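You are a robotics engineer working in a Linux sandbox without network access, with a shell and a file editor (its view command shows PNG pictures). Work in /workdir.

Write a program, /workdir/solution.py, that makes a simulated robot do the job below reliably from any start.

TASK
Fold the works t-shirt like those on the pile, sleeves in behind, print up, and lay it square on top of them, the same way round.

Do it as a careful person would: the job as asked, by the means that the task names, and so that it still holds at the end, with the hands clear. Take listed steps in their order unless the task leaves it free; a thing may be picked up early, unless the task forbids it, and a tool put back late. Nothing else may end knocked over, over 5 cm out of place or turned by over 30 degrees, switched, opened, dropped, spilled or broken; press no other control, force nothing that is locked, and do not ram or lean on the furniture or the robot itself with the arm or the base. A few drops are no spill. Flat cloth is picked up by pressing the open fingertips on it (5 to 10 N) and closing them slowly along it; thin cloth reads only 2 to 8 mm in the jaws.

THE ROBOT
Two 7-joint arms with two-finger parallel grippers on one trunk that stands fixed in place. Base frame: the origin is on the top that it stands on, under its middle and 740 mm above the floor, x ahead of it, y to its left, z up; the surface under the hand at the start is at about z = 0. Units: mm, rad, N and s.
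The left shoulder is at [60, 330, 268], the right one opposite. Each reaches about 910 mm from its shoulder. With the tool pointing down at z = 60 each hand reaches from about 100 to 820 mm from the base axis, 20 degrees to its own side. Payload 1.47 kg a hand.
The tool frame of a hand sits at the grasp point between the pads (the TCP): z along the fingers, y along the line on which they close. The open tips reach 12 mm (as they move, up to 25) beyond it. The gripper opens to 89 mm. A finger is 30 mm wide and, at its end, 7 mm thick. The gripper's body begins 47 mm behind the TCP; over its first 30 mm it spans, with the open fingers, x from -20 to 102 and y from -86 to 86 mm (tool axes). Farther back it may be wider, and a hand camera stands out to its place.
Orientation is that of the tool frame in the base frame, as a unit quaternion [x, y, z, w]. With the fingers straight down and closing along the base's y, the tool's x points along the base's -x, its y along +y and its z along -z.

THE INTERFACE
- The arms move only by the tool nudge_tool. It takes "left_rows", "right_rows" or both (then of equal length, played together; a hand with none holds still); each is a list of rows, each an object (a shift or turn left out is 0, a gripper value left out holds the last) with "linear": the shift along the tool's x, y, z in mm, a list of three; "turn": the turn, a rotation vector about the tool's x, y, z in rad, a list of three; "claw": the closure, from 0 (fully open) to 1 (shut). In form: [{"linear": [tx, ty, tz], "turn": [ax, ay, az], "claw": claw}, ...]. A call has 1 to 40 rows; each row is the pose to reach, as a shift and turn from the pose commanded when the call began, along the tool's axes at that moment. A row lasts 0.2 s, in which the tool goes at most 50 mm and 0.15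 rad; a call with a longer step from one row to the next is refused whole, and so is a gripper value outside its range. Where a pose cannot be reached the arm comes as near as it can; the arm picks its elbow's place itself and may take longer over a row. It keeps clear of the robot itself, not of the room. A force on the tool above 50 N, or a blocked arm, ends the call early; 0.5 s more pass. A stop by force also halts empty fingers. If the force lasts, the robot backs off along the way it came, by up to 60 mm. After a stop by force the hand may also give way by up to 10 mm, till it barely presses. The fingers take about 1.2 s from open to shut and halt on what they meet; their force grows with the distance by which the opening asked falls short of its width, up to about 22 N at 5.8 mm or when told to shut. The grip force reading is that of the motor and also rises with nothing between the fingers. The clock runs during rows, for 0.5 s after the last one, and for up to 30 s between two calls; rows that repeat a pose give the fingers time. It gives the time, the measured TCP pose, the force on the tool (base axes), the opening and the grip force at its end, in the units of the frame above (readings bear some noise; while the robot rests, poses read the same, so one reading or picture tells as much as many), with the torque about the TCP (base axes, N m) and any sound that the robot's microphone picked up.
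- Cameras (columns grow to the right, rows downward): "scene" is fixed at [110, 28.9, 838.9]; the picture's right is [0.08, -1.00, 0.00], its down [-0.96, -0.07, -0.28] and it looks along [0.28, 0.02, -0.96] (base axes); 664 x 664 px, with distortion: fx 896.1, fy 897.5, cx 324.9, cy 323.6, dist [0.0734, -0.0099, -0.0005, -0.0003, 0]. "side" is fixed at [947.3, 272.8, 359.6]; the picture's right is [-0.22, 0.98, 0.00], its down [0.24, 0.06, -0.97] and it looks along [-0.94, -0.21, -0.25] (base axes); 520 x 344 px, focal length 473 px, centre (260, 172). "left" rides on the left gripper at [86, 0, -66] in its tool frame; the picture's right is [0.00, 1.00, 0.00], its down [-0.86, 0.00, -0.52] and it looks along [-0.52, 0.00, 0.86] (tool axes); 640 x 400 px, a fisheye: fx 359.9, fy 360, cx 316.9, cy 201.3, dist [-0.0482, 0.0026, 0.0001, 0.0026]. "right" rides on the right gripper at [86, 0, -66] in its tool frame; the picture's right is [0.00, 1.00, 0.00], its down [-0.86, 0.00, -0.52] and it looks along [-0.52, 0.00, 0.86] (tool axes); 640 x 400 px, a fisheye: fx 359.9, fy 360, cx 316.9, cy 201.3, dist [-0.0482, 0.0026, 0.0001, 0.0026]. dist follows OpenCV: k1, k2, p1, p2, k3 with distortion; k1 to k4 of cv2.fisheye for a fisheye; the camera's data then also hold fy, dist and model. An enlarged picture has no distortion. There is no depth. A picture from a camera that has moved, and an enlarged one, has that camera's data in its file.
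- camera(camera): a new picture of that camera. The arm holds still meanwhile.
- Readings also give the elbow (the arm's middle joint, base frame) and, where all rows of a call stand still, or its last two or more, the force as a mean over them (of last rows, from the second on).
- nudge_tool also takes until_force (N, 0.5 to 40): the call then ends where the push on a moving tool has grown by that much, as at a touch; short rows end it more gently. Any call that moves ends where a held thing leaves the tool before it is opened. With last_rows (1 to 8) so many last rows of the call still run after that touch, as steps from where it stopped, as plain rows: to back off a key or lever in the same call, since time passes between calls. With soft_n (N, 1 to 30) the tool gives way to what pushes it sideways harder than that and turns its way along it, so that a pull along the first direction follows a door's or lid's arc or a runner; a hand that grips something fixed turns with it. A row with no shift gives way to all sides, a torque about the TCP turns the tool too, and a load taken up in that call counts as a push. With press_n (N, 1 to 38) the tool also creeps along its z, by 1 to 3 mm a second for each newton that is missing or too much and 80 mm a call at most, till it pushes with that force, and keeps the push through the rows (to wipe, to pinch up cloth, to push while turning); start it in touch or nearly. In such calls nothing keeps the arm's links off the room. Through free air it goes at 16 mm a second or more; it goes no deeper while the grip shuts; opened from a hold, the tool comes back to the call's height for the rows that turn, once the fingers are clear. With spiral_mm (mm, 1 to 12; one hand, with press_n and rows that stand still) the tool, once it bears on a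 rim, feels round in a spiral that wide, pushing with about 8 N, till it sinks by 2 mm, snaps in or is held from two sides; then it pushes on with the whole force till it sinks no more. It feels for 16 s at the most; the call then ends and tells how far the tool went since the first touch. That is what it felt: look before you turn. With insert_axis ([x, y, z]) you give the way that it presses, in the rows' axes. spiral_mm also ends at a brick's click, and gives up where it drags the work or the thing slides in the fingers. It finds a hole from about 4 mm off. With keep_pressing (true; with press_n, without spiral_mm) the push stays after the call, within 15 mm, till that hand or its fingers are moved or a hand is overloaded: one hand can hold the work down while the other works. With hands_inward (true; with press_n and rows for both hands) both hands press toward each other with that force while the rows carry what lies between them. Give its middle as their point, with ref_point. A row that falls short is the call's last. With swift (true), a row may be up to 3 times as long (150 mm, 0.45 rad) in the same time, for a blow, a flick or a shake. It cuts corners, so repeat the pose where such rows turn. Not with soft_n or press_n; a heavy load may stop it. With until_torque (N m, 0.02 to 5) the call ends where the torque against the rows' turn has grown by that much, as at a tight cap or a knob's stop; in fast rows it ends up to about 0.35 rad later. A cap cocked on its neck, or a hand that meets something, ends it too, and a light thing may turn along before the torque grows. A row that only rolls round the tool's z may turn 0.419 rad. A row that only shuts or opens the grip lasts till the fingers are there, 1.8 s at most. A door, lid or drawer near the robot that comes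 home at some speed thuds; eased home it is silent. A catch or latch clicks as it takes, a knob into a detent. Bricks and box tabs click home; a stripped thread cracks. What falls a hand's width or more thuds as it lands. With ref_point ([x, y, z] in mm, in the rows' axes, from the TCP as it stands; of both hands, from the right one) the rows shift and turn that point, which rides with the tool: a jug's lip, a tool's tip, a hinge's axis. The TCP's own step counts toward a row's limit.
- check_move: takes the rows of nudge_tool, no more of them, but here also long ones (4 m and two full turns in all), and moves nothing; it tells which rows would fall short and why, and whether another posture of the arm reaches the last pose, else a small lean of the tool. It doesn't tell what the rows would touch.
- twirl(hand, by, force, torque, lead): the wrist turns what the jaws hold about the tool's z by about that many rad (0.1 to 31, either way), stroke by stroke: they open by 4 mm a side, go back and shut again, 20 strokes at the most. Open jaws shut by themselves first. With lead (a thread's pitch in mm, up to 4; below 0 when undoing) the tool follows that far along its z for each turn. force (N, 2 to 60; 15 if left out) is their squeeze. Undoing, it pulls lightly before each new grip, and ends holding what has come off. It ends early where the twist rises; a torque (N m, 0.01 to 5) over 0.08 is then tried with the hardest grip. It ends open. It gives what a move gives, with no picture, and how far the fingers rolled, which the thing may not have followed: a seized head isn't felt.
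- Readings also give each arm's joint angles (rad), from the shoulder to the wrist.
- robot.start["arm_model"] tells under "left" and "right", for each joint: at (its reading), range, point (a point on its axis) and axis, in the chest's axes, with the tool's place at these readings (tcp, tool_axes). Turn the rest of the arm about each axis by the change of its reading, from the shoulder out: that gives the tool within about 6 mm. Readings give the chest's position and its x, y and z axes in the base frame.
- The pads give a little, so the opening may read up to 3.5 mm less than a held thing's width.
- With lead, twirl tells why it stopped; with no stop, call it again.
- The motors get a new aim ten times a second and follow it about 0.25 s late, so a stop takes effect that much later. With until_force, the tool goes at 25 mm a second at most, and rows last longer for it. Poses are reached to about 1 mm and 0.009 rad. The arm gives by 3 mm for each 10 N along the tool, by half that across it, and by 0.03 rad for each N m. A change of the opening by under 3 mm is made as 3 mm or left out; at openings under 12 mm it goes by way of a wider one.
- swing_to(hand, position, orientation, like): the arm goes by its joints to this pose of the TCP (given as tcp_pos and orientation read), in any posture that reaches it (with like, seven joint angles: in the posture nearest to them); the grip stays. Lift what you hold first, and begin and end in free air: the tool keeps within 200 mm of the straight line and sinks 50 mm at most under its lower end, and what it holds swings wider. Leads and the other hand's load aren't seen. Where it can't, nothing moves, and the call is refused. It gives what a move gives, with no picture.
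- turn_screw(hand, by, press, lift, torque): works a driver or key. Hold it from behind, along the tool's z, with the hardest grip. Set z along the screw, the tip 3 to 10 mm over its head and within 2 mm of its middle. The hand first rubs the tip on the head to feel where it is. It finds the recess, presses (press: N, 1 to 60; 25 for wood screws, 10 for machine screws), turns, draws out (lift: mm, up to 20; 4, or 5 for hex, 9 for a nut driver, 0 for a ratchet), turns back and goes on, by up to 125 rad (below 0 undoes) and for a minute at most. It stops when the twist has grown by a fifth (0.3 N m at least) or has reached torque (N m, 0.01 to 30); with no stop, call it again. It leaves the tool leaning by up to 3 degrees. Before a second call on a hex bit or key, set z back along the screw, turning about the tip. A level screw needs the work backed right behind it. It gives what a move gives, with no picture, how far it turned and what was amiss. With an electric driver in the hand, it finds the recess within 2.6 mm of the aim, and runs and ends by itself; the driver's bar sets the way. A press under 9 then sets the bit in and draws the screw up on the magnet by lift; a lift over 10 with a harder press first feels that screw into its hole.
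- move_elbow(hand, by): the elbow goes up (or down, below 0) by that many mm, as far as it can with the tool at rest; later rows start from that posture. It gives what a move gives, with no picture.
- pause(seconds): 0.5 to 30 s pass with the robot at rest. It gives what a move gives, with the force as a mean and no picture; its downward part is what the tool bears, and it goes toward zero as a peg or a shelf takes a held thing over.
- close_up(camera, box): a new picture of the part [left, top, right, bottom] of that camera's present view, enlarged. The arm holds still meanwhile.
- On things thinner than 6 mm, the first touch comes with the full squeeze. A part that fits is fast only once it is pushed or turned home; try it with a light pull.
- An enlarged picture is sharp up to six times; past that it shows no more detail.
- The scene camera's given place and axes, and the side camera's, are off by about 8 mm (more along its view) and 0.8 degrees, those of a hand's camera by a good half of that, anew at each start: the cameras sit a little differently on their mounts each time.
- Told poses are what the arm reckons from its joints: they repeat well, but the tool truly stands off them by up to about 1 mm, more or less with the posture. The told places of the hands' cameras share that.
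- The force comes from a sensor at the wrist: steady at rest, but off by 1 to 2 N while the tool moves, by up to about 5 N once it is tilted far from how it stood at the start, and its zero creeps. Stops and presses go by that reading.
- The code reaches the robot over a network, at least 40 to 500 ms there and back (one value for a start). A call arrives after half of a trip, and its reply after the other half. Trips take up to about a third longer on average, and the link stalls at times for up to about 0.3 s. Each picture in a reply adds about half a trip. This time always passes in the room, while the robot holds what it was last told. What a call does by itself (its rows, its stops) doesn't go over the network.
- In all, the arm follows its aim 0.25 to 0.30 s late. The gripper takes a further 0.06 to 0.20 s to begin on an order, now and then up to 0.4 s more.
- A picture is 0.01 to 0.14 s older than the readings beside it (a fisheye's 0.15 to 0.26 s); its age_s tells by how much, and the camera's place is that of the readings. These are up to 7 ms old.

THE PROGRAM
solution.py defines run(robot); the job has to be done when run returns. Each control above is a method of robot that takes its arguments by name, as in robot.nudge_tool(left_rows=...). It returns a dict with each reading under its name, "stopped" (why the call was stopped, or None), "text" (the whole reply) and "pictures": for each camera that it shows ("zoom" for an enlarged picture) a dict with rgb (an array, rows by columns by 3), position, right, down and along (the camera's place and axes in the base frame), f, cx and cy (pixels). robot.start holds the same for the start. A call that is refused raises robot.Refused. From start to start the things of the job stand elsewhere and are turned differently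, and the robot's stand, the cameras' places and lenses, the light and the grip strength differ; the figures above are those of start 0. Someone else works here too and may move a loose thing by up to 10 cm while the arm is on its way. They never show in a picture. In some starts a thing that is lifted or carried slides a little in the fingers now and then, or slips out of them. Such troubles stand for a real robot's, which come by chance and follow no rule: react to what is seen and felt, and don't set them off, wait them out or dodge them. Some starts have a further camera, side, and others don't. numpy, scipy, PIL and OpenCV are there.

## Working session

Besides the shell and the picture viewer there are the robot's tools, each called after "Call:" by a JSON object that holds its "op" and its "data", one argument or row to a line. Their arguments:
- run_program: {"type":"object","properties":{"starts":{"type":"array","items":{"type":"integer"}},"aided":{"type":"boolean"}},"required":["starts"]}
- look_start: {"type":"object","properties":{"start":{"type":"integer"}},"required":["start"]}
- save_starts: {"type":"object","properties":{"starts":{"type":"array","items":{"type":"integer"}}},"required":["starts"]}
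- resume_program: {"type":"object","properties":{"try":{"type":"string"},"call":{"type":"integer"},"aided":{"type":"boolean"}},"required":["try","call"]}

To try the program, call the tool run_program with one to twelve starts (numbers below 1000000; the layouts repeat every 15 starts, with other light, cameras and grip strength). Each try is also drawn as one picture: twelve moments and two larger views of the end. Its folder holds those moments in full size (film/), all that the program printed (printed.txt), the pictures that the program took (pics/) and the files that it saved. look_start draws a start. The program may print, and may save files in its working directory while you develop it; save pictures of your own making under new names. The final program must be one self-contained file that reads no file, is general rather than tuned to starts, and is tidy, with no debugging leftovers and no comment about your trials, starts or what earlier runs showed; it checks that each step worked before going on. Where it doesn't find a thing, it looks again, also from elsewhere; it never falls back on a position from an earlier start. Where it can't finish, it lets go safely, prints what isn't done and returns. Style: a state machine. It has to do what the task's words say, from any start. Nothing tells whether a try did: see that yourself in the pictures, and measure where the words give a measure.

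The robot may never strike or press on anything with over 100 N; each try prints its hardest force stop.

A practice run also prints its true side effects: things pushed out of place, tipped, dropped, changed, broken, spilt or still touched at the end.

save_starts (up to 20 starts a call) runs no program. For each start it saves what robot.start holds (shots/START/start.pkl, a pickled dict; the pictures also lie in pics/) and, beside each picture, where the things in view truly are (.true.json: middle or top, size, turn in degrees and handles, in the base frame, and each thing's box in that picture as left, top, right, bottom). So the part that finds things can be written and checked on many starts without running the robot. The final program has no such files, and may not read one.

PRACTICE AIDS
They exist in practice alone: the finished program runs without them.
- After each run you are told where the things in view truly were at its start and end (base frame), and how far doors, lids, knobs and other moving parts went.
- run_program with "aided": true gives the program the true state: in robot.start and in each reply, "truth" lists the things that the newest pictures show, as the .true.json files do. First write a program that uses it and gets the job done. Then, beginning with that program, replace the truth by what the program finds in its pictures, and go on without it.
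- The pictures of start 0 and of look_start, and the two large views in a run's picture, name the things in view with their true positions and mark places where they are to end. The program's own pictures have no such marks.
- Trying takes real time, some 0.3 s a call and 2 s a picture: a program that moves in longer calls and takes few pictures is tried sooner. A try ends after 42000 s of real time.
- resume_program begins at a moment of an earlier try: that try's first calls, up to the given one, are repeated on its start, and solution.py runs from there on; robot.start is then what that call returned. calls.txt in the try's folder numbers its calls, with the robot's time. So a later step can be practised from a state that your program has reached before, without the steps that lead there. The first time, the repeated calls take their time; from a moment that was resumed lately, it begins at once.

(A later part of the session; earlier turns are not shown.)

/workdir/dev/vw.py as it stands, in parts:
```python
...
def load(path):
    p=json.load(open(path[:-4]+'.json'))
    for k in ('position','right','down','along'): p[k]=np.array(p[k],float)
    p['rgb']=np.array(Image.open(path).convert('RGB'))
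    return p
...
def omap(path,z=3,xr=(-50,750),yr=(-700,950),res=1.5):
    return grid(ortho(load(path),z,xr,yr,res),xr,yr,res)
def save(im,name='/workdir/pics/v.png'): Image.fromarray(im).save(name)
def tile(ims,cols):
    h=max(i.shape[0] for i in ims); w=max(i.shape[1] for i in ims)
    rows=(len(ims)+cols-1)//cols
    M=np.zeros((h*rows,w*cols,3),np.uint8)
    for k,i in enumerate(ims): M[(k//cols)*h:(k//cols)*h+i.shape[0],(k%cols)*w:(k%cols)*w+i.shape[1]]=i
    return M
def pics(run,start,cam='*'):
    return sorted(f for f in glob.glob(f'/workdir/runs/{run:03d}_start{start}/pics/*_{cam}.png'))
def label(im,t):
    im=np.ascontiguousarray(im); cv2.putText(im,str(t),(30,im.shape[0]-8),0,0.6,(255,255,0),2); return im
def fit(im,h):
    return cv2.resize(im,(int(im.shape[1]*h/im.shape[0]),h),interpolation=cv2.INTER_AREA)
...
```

View /workdir/pics/v.png

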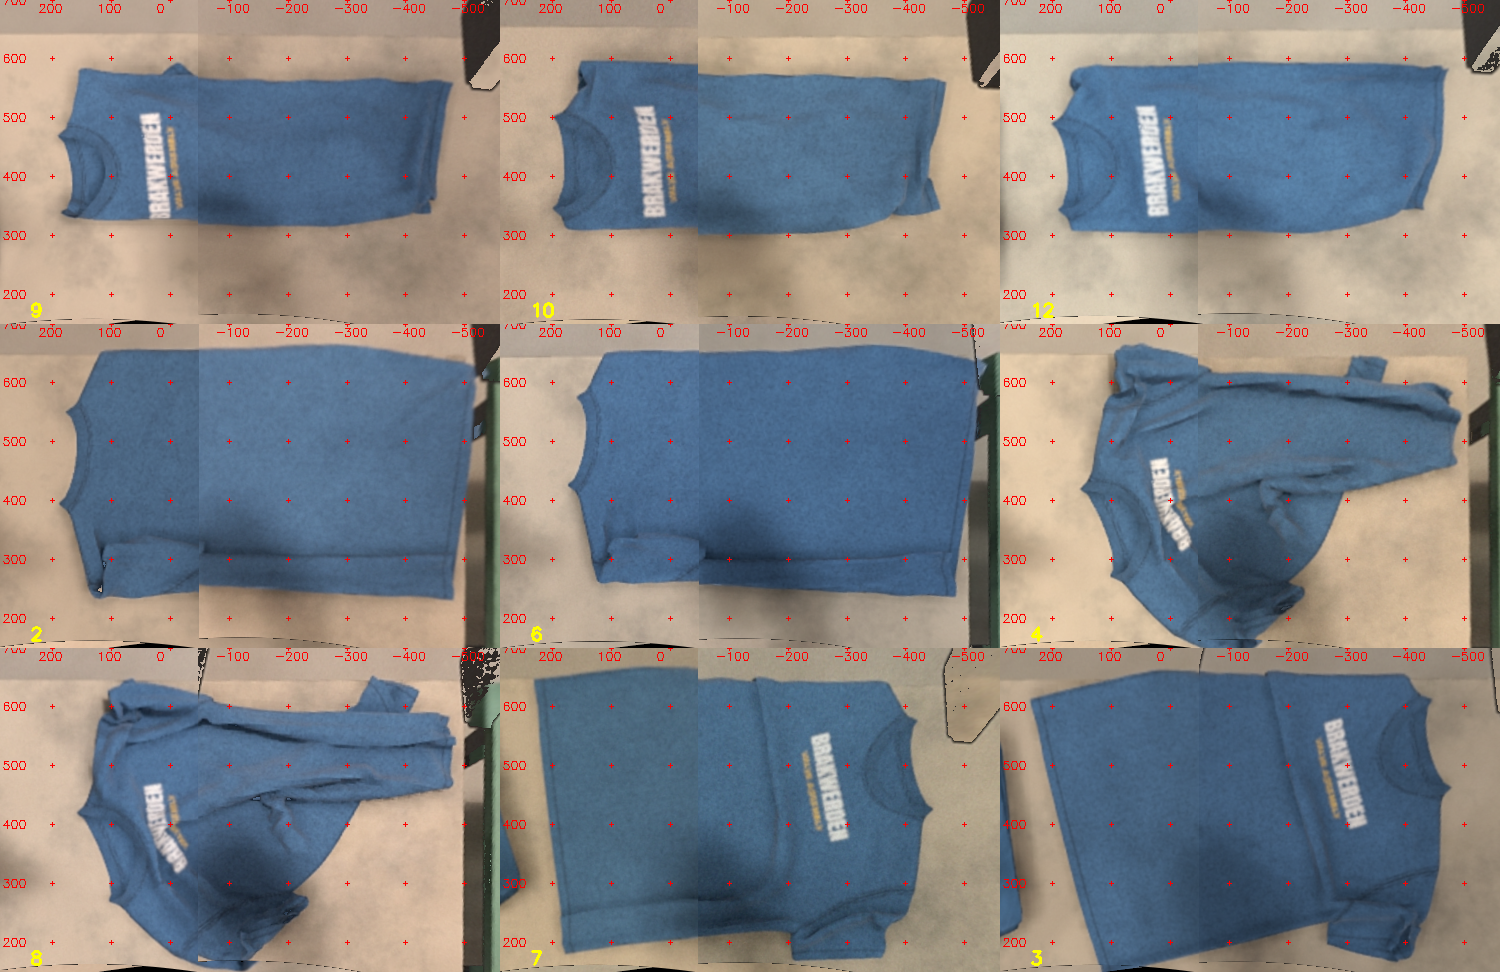

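View /workdir/pics/v2.png

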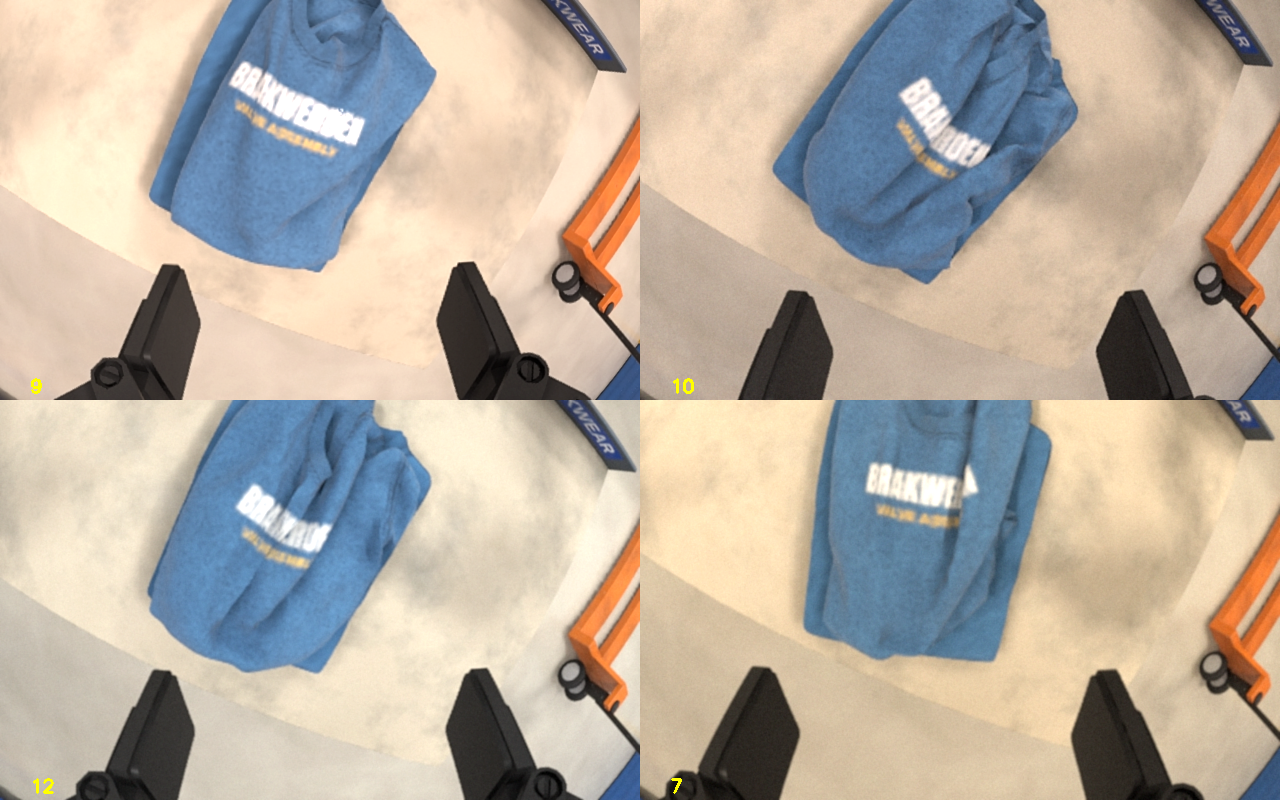

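```bash
cd /workdir/dev
ls ../runs/009_start9/pics/*.png | xargs -n1 basename | tr '\n' ' '; cat > /tmp/a.py <<'E'
from vw import *
ims=[]
for s in [9,10,7]:
    for f in pics(9,s,'right')[-3:]: ims.append(label(fit(load(f)['rgb'][::-1,::-1],320),f'{s} {f[-13:-10]}'))
for f in pics(9,9,'side')[1:]: ims.append(label(fit(load(f)['rgb'],320),f'9 {f[-12:-9]}'))
save(cv2.convertScaleAbs(tile(ims[:15],3),alpha=1.2),'/workdir/pics/v.png')
ims=[omap(pics(9,9,'left')[-1],55,xr=(80,620),yr=(230,700),res=.9)]
ims.append(fit(load(pics(9,9,'side')[-1])['rgb'],600))
save(cv2.convertScaleAbs(np.hstack(ims),alpha=1.2),'/workdir/pics/v2.png')
E
./py /tmp/a.py; grep -E "shut|#1[0-5] |#2[6-9] |#3[0-9] " ../runs/009_start9/log.txt | cut -c1-170; tail -1 ../runs/009_start9/log.txt
```

```text
000_left.png 000_right.png 000_scene.png 000_side.png 002_left.png 011_left.png 012_right.png 014_side.png 017_scene.png 018_side.png 020_scene.png 021_side.png 027_left.png 028_right.png 036_left.png 039_scene.png 040_side.png 041_right.png 043_scene.png 044_side.png 045_right.png 048_scene.png 049_side.png 050_right.png 055_left.png 056_scene.png 057_side.png #7 shut t=18.7/417 | [162, 48, 27, 180, 0, 0] F[0.1, -0.3, 6.8] w4.5 e[53, 299, 564] j0.7 | [570, 5, 30, 10, 0, 0] F[1.3, -0.3, 6.7] w1.6 e[271, -230, 453] j0.4
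#10 move t=23.7/632 | [661, 154, 465, 90, 55, 1] F[0.4, -1.1, -0.3] w3.5 e[96, 320, 563] j0.5 | [662, -460, 464, -90, 55, 0] F[0.0, 1.7, -0.2] w1.6 e[82, -340, 565] j-0.1
#12 move t=28.4/812 | [245, 152, 295, 90, -20, 0] F[-0.1, -0.6, -0.5] w3.5 e[-22, 391, 548] j0.6 | [246, -460, 295, -90, -20, 0] F[0.3, 0.4, 0.2] w1.6 e[-69, -323, 536] j
#15 move t=33.1/997 | [578, 150, 41, 90, -30, 0] F[-0.4, -0.2, 0.2] w3.5 e[312, 240, 399] j0.4 | [578, -460, 42, -90, -30, 0] F[0.0, 0.2, 0.9] w1.6 e[317, -364, 414] j-0.
#26 move t=55.0/1140 | [424, -176, 58, 185, 0, 0] F[0.0, 0.2, -0.1] w60.2 e[210, 152, 454] j0.8 | [431, -330, 260, -270, 0, 45] F[0.3, 0.1, 2.3] w89.0 e[53, -354, 565] j0
#27 move t=56.1/1177 | [423, -177, 32, 185, 0, 0] F[-0.4, 0.3, 1.4] w60.2 e[213, 147, 446] j0.8 | [431, -330, 260, -270, 0, 45] F[0.4, 0.2, 2.4] w89.0 e[53, -354, 565] j0
#28 shut t=59.1/1338 | [425, -179, 33, 184, 1, 0] F[-0.5, -0.1, 7.2] w6.7 e[213, 146, 446] j0.8 | [431, -330, 260, -270, 0, 45] F[0.3, 0.3, 2.4] w89.0 e[53, -354, 565] j0
#30 move t=62.8/1573 | [432, 99, 427, 185, 0, 0] F[-0.2, 0.1, -1.5] w6.4 e[86, 314, 564] j0.5 | [431, -330, 260, -270, 0, 45] F[0.3, 0.2, 2.4] w89.0 e[53, -354, 565] j0.1
#34 move t=66.0/1750 | [430, 250, 450, 272, -10, 0] F[-0.1, -0.1, -1.3] w6.1 e[86, 327, 565] j0.3 | [431, -330, 260, -270, 0, 45] F[0.5, 0.3, 2.5] w89.0 e[53, -354, 565] 
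#38 move t=72.6/2045 | [518, 471, 80, 272, -35, -2] F[-1.8, -0.4, 0.9] w6.1 e[297, 325, 449] j0.1 | [431, -330, 260, -270, 0, 45] F[0.4, 0.1, 2.3] w89.0 e[52, -354, 565] 
   truth [[286, 477, 63], [316, 452, 58], [241, 495, 46], [276, 564, 40]] [148, 424, 41] 99 [[162, 384, 52], [517, 384, 65], [476, 606, 47], [185, 600, 54]]
```

View /workdir/pics/v.png

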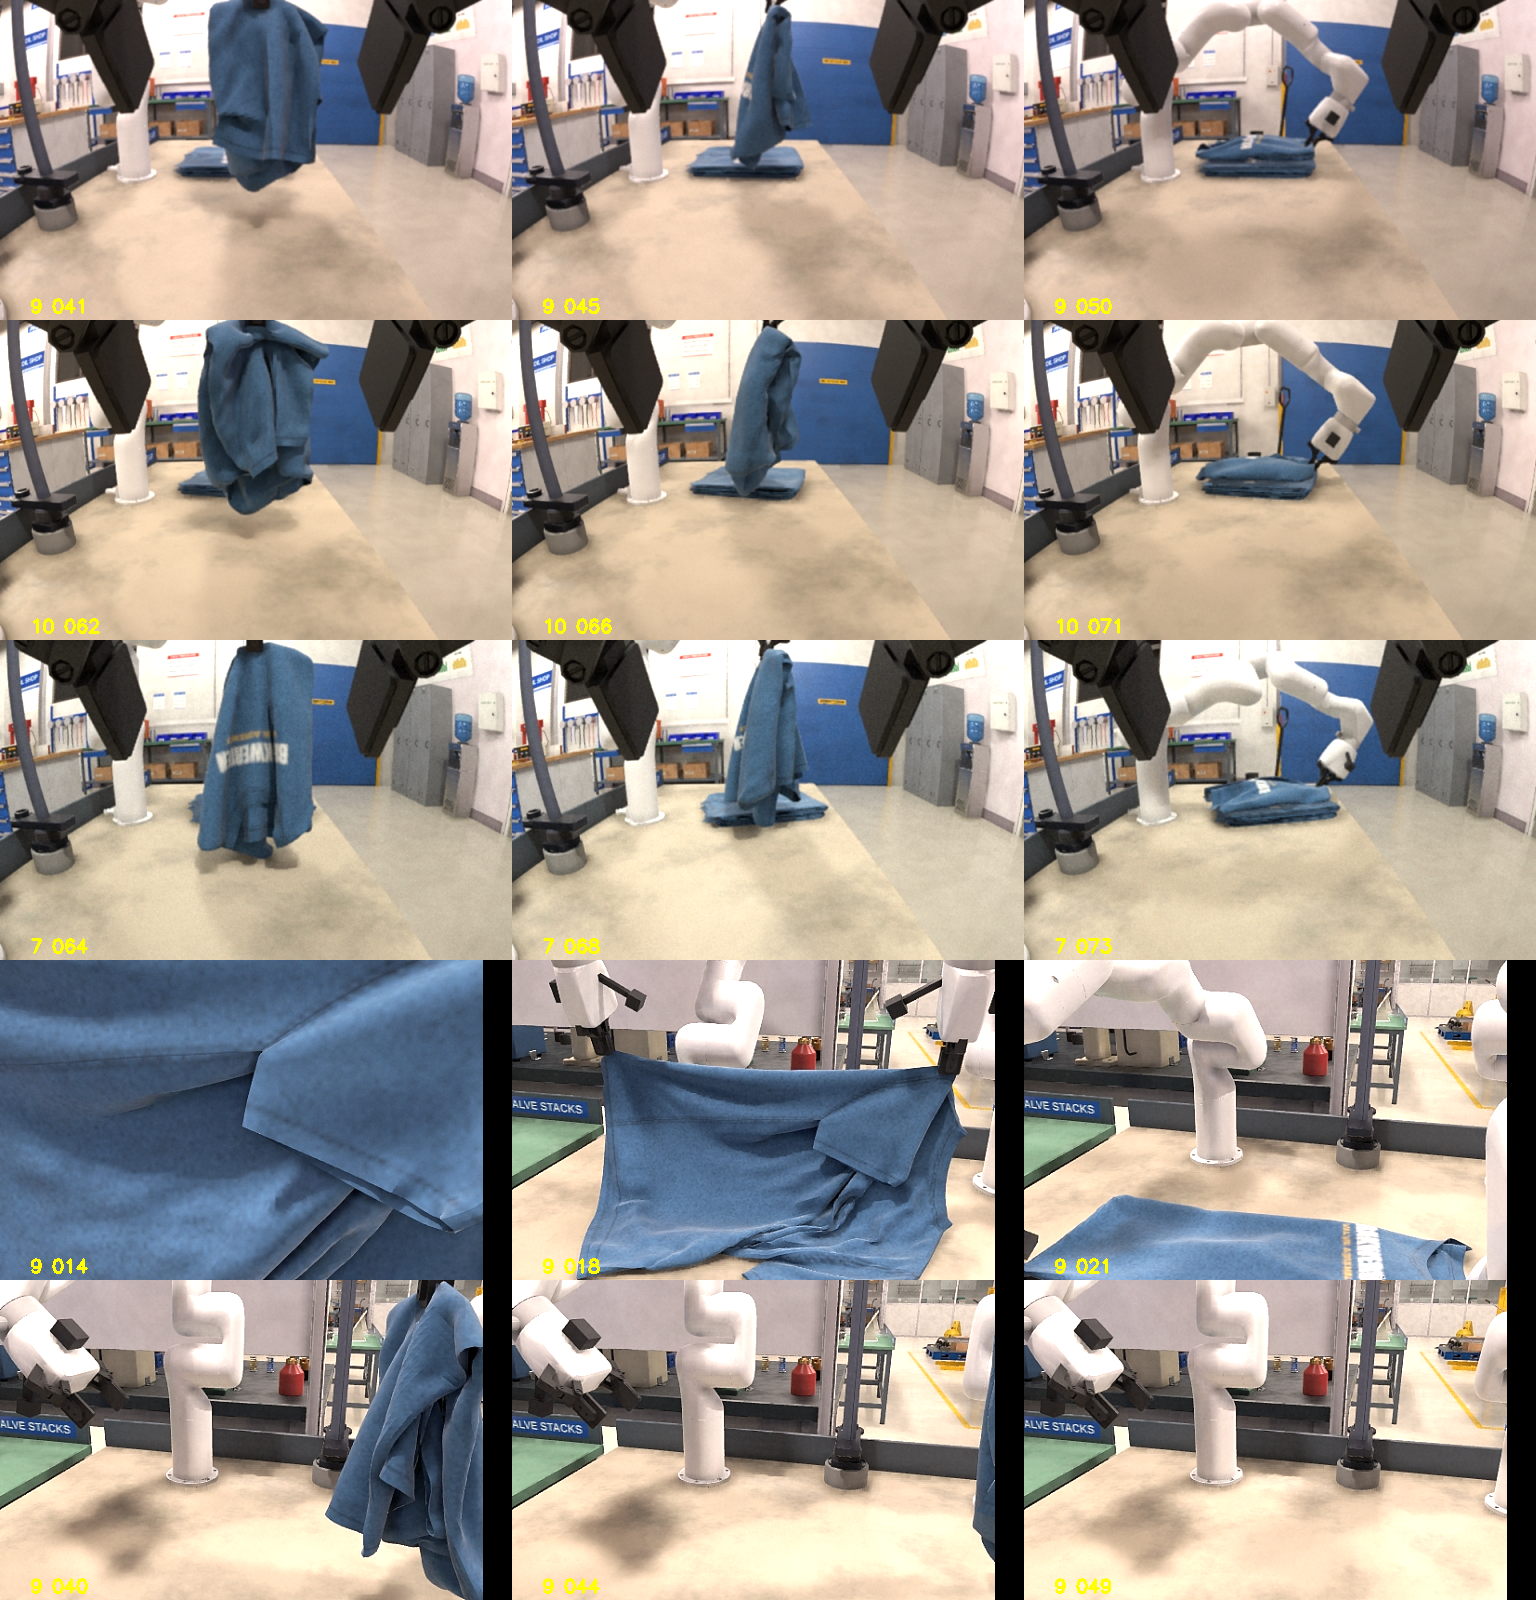

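View /workdir/pics/v2.png

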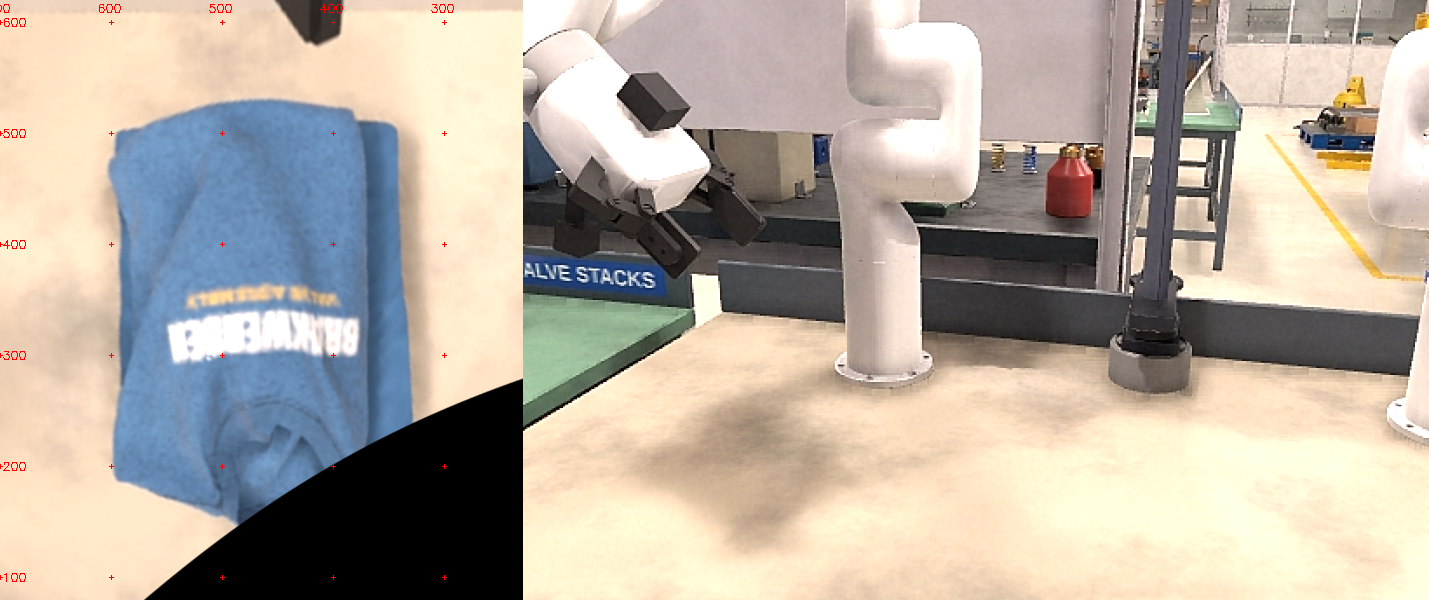

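```bash
cd /workdir/dev; cat > /tmp/a.py <<'E'
from vw import *
ims=[]
for s in [10,12]:
    L,R=pics(9,s,'left'),pics(9,s,'right')
    ims.append(label(omap(L[5],12,xr=(250,650),yr=(-280,300),res=1.1),s))
for s in [9,10,12]:
    ims.append(label(fit(load(pics(9,s,'scene')[1])['rgb'],364),s))
for s in [10,12]:
    for f in pics(9,s,'side')[2:5:2]: ims.append(label(load(f)['rgb'],f'{s} {f[-12:-9]}'))
for s in [9,10,12]:
    ims.append(label(fit(load(pics(9,s,'left')[2])['rgb'],325),s))
save(cv2.convertScaleAbs(tile(ims,3),alpha=1.25),'/workdir/pics/v.png')
E
./py /tmp/a.py; grep -E "truth|shut" ../runs/009_start12/log.txt | cut -c1-170;  grep -E "truth" ../runs/009_start9/log.txt | cut -c1-170
```

```text
#7 shut t=20.0/409 | [129, 17, 28, 188, 0, 0] F[0.1, -0.1, 3.3] w3.5 e[60, 287, 563] j0.7 | [538, 26, 30, 17, 0, 0] F[0.3, 0.2, 4.5] w3.9 e[264, -230, 461] j0.4
   truth [[379, -401, 2], [263, -446, 178], [265, 97, 108], [502, 20, 2]] [235, 174, 120] 290 [[216, -465, 253], [469, -337, 2], [493, 30, 2], [220, 199, 195]]
   truth [[422, -399, 2], [481, -436, 2], [444, 93, 3], [530, 20, 1]] [420, 177, 2] 44 [[340, -426, 17], [581, -459, 10], [573, 168, 15], [313, 169, 9]]
#28 shut t=62.5/1555 | [325, -181, 30, 3, 0, -1] F[0.3, 0.7, 6.8] w6.2 e[161, 146, 479] j1.1 | [556, -166, 27, -177, 0, 0] F[-0.4, 0.8, 6.4] w3.5 e[230, -270, 505] j0.3
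   truth [[356, 7, 4], [458, -6, 4], [485, 35, 1], [449, 26, 1]] [402, 167, 2] 59 [[303, -180, 46], [591, -171, 28], [567, 137, 9], [306, 162, 15]]
#45 shut t=100.5/2276 | [438, -153, 34, 183, 0, 0] F[-0.2, -1.1, 6.9] w10.1 e[215, 156, 454] j0.8 | [430, -330, 260, -270, 0, 45] F[-0.4, 0.5, -0.4] w88.9 e[53, -356, 565
   truth [[353, 410, 49], [390, 477, 57], [251, 503, 40], [281, 456, 51]] [149, 418, 34] 105 [[149, 394, 46], [538, 329, 50], [519, 527, 56], [243, 566, 62]]
   truth [[411, -415, 2], [285, -443, 145], [291, 103, 104], [549, 13, 1]] [264, 169, 98] 282 [[228, -473, 261], [535, -352, 3], [549, 13, 1], [225, 181, 172]]
   truth [[453, -414, 2], [434, -439, 2], [440, 100, 13], [580, 13, 1]] [396, 172, 2] 47 [[564, -471, 11], [577, 158, 18], [338, 189, 13], [346, -437, 3]]
   truth [[286, 477, 63], [316, 452, 58], [241, 495, 46], [276, 564, 40]] [148, 424, 41] 99 [[162, 384, 52], [517, 384, 65], [476, 606, 47], [185, 600, 54]]
```

View /workdir/pics/v.png

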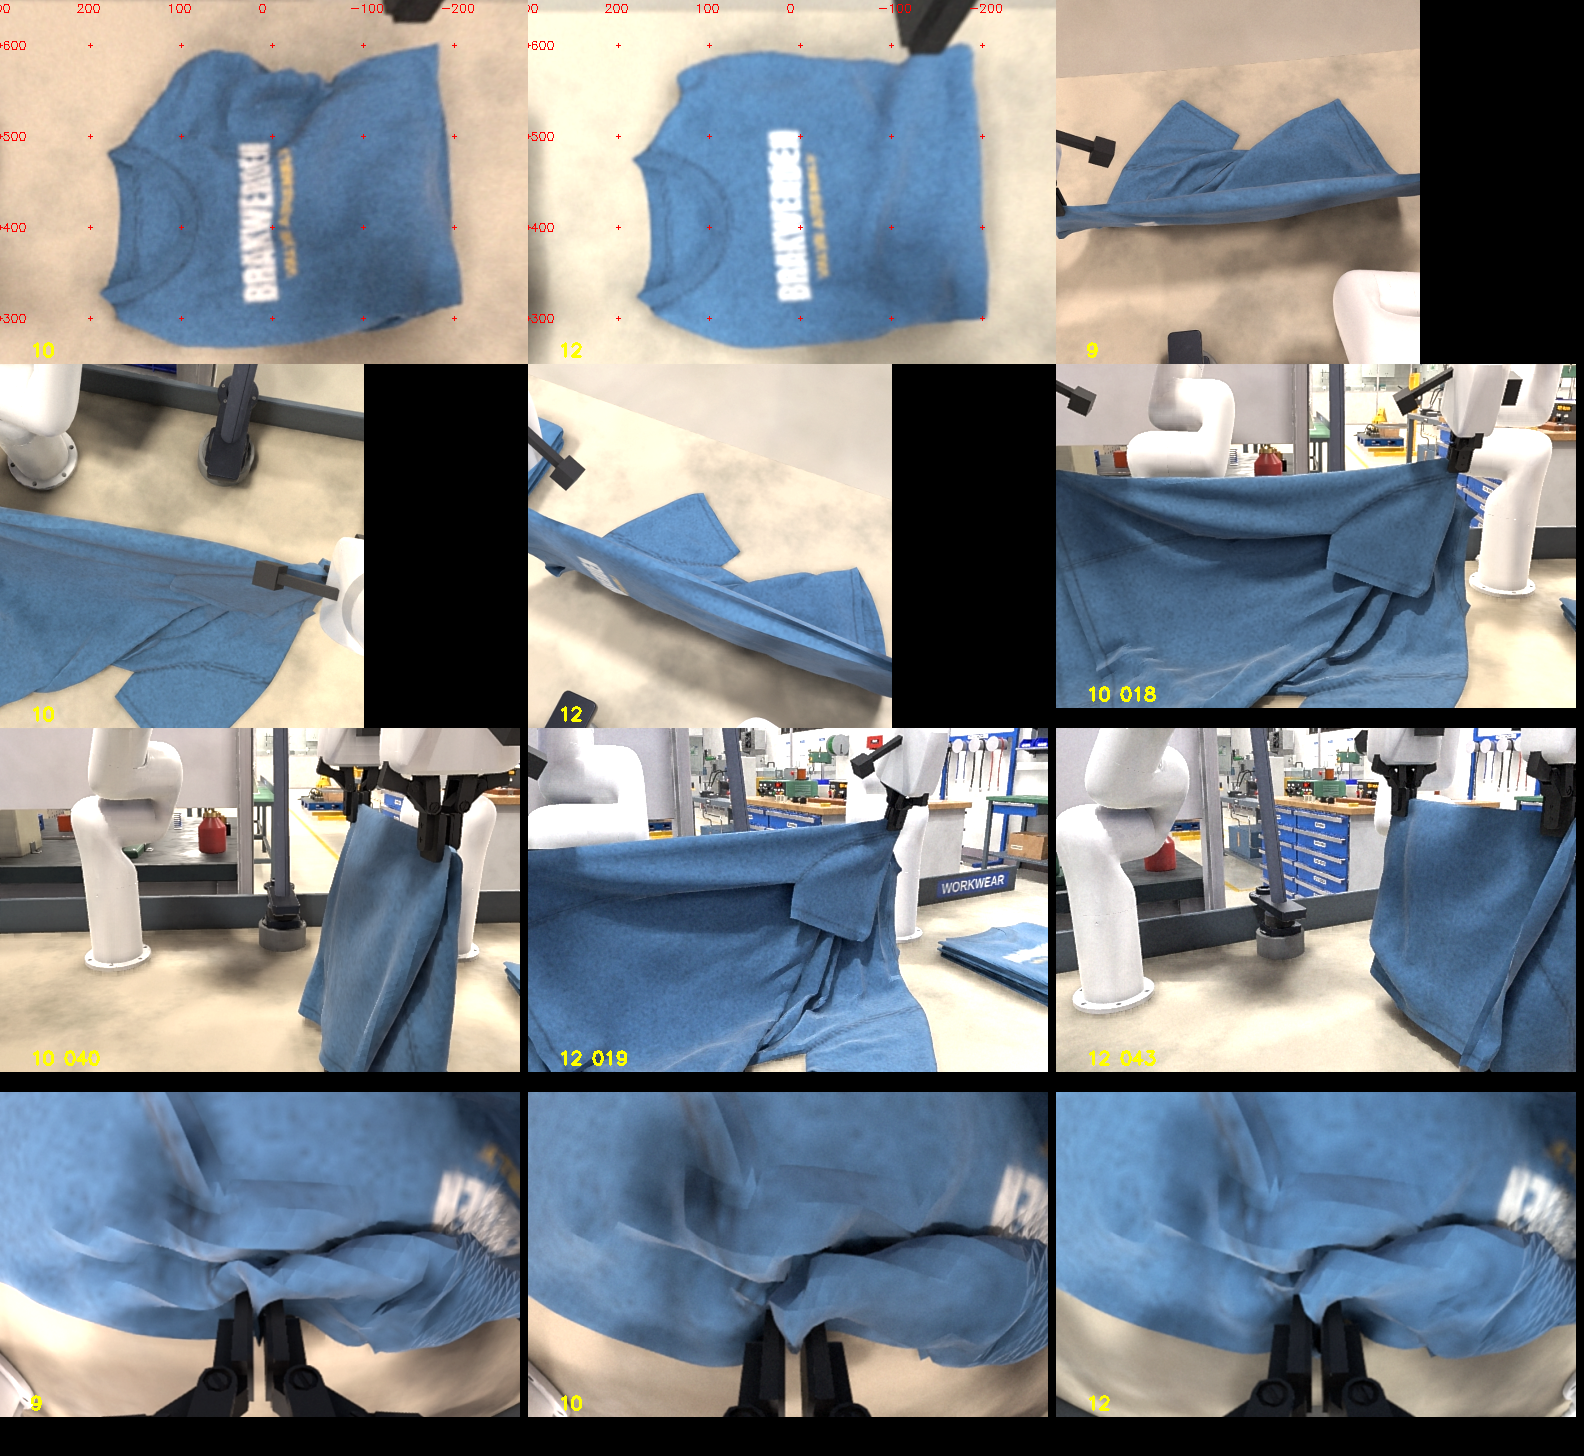

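```bash
cd /workdir/dev; for s in 2 6 7 3 12; do echo == $s; grep -E "^#(7|1[0-3]) " ../runs/009_start$s/log.txt | sed 's/e\[[^]]*\] j[-0-9.]*//g' | cut -c1-170; done; for s in 7 1; do echo == $s; grep -E "^#(2[3-9]|3[0-1]) " ../runs/009_start$s/log.txt | sed 's/e\[[^]]*\] j[-0-9.]*//g' | cut -c1-170; done; sed -n 1,50p e4.py; grep -h "taut" ../runs/006_start11/printed.txt | cut -c1-250
```

```text
== 2
#7 shut t=19.1/343 | [194, 314, 30, 173, -19, 2] F[-1.0, -1.3, 7.6] w3.6  | [558, 212, 28, 8, 10, 2] F[-0.1, 0.2, 6.7] w4.3 
#10 move t=25.0/598 | [662, 94, 578, 90, 55, 1] F[-0.3, -1.2, -1.1] w3.6  | [664, -462, 537, -90, 55, 0] F[0.5, 0.1, -0.9] w4.0   
#12 move t=30.3/809 | [256, 95, 187, 90, -25, 0] F[0.1, -0.6, -0.5] w3.2  | [255, -466, 141, -90, -25, 0] F[0.2, 0.8, -0.1] w4.0   
== 6
#7 shut t=20.0/350 | [187, 324, 31, 179, -20, 0] F[-0.2, -0.4, 6.8] w3.6  | [564, 266, 30, 14, 24, 7] F[-2.2, -0.1, 7.2] w3.1 
#10 move t=27.6/764 | [663, 99, 545, 91, 55, 0] F[-0.2, -1.0, -1.2] w3.1  | [663, -462, 536, -90, 55, 0] F[-2.9, 0.8, -1.2] w3.1   
#12 move t=33.4/976 | [255, 97, 153, 90, -25, 0] F[0.3, -0.8, -0.7] w3.1  | [256, -466, 142, -90, -25, 0] F[1.6, 0.5, 0.6] w3.1   
== 7
#7 shut t=19.5/365 | [512, 58, 27, 21, 1, 0] F[0.1, -0.8, 6.8] w3.8  | [146, 84, 31, -94, 2, 30] F[1.0, 0.3, 6.6] w3.5 
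#10 move t=25.9/676 | [662, 178, 534, 90, 55, 0] F[-0.3, -4.6, 0.4] w3.5  | [664, -371, 569, -19, 55, 0] F[-1.2, 3.4, -1.7] w3.5   
#11 move t=30.7/878 | [242, 184, 111, 90, -25, 0] F[0.2, -5.1, -0.1] w3.5  | [241, -375, 140, -20, -25, 1] F[0.9, 4.8, -0.5] w3.5   
#12 move t=31.8/934 | [234, 180, 50, 90, -25, 0] F[0.0, -5.4, -0.1] w3.5  | [234, -382, 61, -20, -25, 0] F[0.2, 4.8, 0.5] w3.5   
#13 move t=34.4/1028 | [256, 182, 116, 90, -25, 0] F[-0.4, -0.1, -0.2] w33.6  | [257, -381, 128, -20, -25, 0] F[0.8, -0.7, 0.1] w33.6   
== 3
#7 shut t=20.1/412 | [518, 53, 27, 16, 0, 0] F[-0.4, -1.2, 7.3] w4.0  | [157, 109, 31, -99, 5, 30] F[-0.2, -1.5, 9.9] w4.0 
#10 move t=27.0/812 | [660, 175, 536, 90, 55, 0] F[0.3, -4.7, -0.4] w4.0  | [660, -378, 567, -19, 55, 0] F[-0.1, 5.1, -2.0] w3.3   
#11 move t=31.5/1013 | [241, 182, 111, 91, -25, 0] F[0.6, -4.4, -0.8] w4.0  | [243, -375, 137, -20, -24, 1] F[-0.1, 3.5, -0.2] w2.6   
#12 move t=32.6/1065 | [234, 180, 50, 90, -25, 0] F[0.0, -4.6, -0.2] w4.0  | [234, -381, 60, -20, -25, 0] F[0.0, 4.2, 0.1] w2.6   
#13 move t=35.2/1157 | [257, 181, 116, 90, -25, 0] F[0.2, -0.2, -0.3] w34.0  | [256, -381, 126, -20, -25, 0] F[0.0, -0.7, -0.1] w33.7   
== 12
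#7 shut t=20.0/409 | [129, 17, 28, 188, 0, 0] F[0.1, -0.1, 3.3] w3.5  | [538, 26, 30, 17, 0, 0] F[0.3, 0.2, 4.5] w3.9 
#10 move t=25.7/687 | [661, 150, 467, 90, 55, 0] F[0.2, -1.1, -0.9] w3.5  | [662, -459, 467, -90, 55, 0] F[0.3, 1.9, -1.5] w2.3   
#12 move t=30.9/884 | [246, 153, 295, 90, -20, 0] F[0.0, -1.6, -0.6] w3.5  | [245, -461, 296, -90, -20, 0] F[0.2, 2.0, -0.6] w2.3   
== 7
#23 shut t=52.7/1207 | [540, 204, 27, 100, 1, 0] F[-0.8, -0.1, 6.2] w3.8  | [645, -354, 27, -81, 0, 0] F[-0.3, 0.0, 6.5] w1.9 
#26 move t=57.0/1372 | [661, 178, 466, 90, 55, 0] F[-0.4, -0.2, -0.3] w3.5  | [663, -426, 464, -90, 54, 0] F[-1.0, -0.6, -1.5] w1.9   
#28 move t=61.5/1576 | [245, 180, 294, 90, -20, 0] F[0.3, -0.5, -0.9] w3.5  | [246, -424, 294, -90, -23, 2] F[0.8, 0.1, -0.3] w1.9   
#31 move t=66.0/1780 | [580, 182, 41, 90, -30, 0] F[-0.1, -0.2, -0.1] w3.5  | [579, -424, 41, -90, -30, 0] F[0.8, -0.3, 0.2] w1.9   
== 1
#23 move t=44.9/769 | [549, 340, 59, 47, 0, 0] F[0.2, -0.4, -0.5] w44.8  | [495, 79, 61, -133, 0, 0] F[-0.2, 0.5, 0.4] w45.2   
#24 move t=46.1/822 | [548, 341, 31, 47, 0, 0] F[-0.2, 0.3, -0.2] w44.8  | [497, 79, 36, -133, 0, 0] F[-0.8, 0.2, 7.4] w45.6   
#25 shut t=49.0/996 | [550, 339, 25, 47, 0, 0] F[-0.7, -0.8, 8.9] w0.0  | [497, 79, 37, -133, 0, 0] F[-0.4, 0.9, 6.6] w5.2 
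#28 move t=53.6/1206 | [661, 182, 465, 90, 55, 0] F[-0.3, 0.2, 0.0] w0.0  | [659, -423, 469, -90, 55, -1] F[0.1, 0.6, -1.9] w4.8   
#30 move t=57.8/1380 | [244, 179, 296, 90, -20, 0] F[0.0, 0.1, 0.4] w0.0  | [245, -425, 296, -90, -23, 2] F[-0.1, 0.3, -0.8] w4.0   

VARIANT = {(325, -90): ("V3", 0.15), (327, 36): ("V3", 0.55), (342, -59): ("S2a", 0.15), (333, 86): ("S2a", 0.55),
           (329, 128): ("S1", 640), (309, -99): ("direct", 0), (326, 44): ("S1", 450), (348, 75): ("S1", 560)}
FAST = dict(speed=240, spin=0.145)


def ang(v):
    return np.degrees(np.arctan2(v[1], v[0]))


def stretch(b, relax):
    d = unit(b.pos("left") - b.pos("right"))
    b.go(speed=25, kw=dict(until_force=3), left=(b.pos("left") + 50 * d,), right=(b.pos("right") - 50 * d,))
    span = np.linalg.norm(b.pos("left") - b.pos("right"))
    b.log(f"taut {span:.0f}")
    return span - relax


def fold_line_A(b, t, yn, pleat=False):
    hn, hp, sp, sn = [np.array(c[:2]) for c in t["own_corners"]]
    neck = np.array(t["neck"][:2])
    lat = unit(sp - neck)
    lat = Rot.from_euler("z", 0 if pleat else 10, degrees=True).as_matrix()[:2, :2] @ lat
    if pleat:
        lat = unit(sp - sn)
    ax = np.array([lat[1], -lat[0]])
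    ps = neck + (132 if pleat else 140) * lat + (-5 if pleat else 40) * ax
    hl = unit(hp - hn)
    ph = hp - 88 * hl - 24 * np.array([hl[1], -hl[0]])
    print("   points", ps.round(), ph.round(), ang(lat), ang(hl))
    pinch(b, {"left": (ps, pinch_pose("left", ps, 90 + ang(lat))), "right": (ph, pinch_pose("right", ph, ang(hl) - 90))})
    b.look("left"); b.look("right")
    b.go(**FAST, left=[([ps[0], ps[1], 100],), ([480, yn - 60, 400], out(90, 20)), ([660, yn - 60, 520], out(90, 40))],
         right=[([ph[0], ph[1], 100],), ([560, yn - 560, 400], out(-90, 20)), ([660, yn - 590, 520], out(-90, 40))])
    b.log("hang")
    span = stretch(b, 8)
    truth(b, "side"); b.look("scene")
    yl, yr = yn - 40, yn - 40 - span
    path = [(670, 330, 20), (450, 200, 0), (330, 70, -10), (250, 34, -20)]
    b.go(speed=200, left=[([x, yl, z], out(90, a)) for x, z, a in path], right=[([x, yr, z], out(-90, a)) for x, z, a in path])
    b.log("laid"); b.look("scene")
    release(b)
    overview(b)


def run(robot):
    b = Bot(robot)
    t = [t for t in robot.start["truth"] if "own_corners" in t][0]
    kind, par = VARIANT[(int(t["centre"][0]), int(t["centre"][1]))]
    print(kind, par)
[taut 546] t=42.2 real=1730 | L [661.0, 208.0, 514.0] F[-0.1, -3.1, -0.1] w4.2 | R [662.0, -338.0, 515.0] F[0.3, 3.7, -0.9] w4.9
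```

```bash
cd /workdir; ls; ls dev runs
```

```text
dev
pics
runs
shots
solution.py
start0
dev:
e1.py
e2.py
e3.py
e4.py
e5.py
e6.py
e7.py
fake.py
lib.py
log.txt
mk.sh
py
steps.py
vw.py

runs:
002_start1
003_start0
004_start0
005_start1
005_start13
005_start5
006_start0
006_start1
006_start10
006_start11
006_start12
006_start4
006_start8
006_start9
007_start0
007_start1
007_start10
007_start11
007_start12
007_start2
007_start3
007_start4
007_start8
007_start9
008_start0
008_start12
008_start13
008_start14
008_start2
008_start3
008_start5
008_start6
008_start7
008_start9
009_start0
009_start1
009_start10
009_start11
009_start12
009_start2
009_start3
009_start4
009_start6
009_start7
009_start8
009_start9
```

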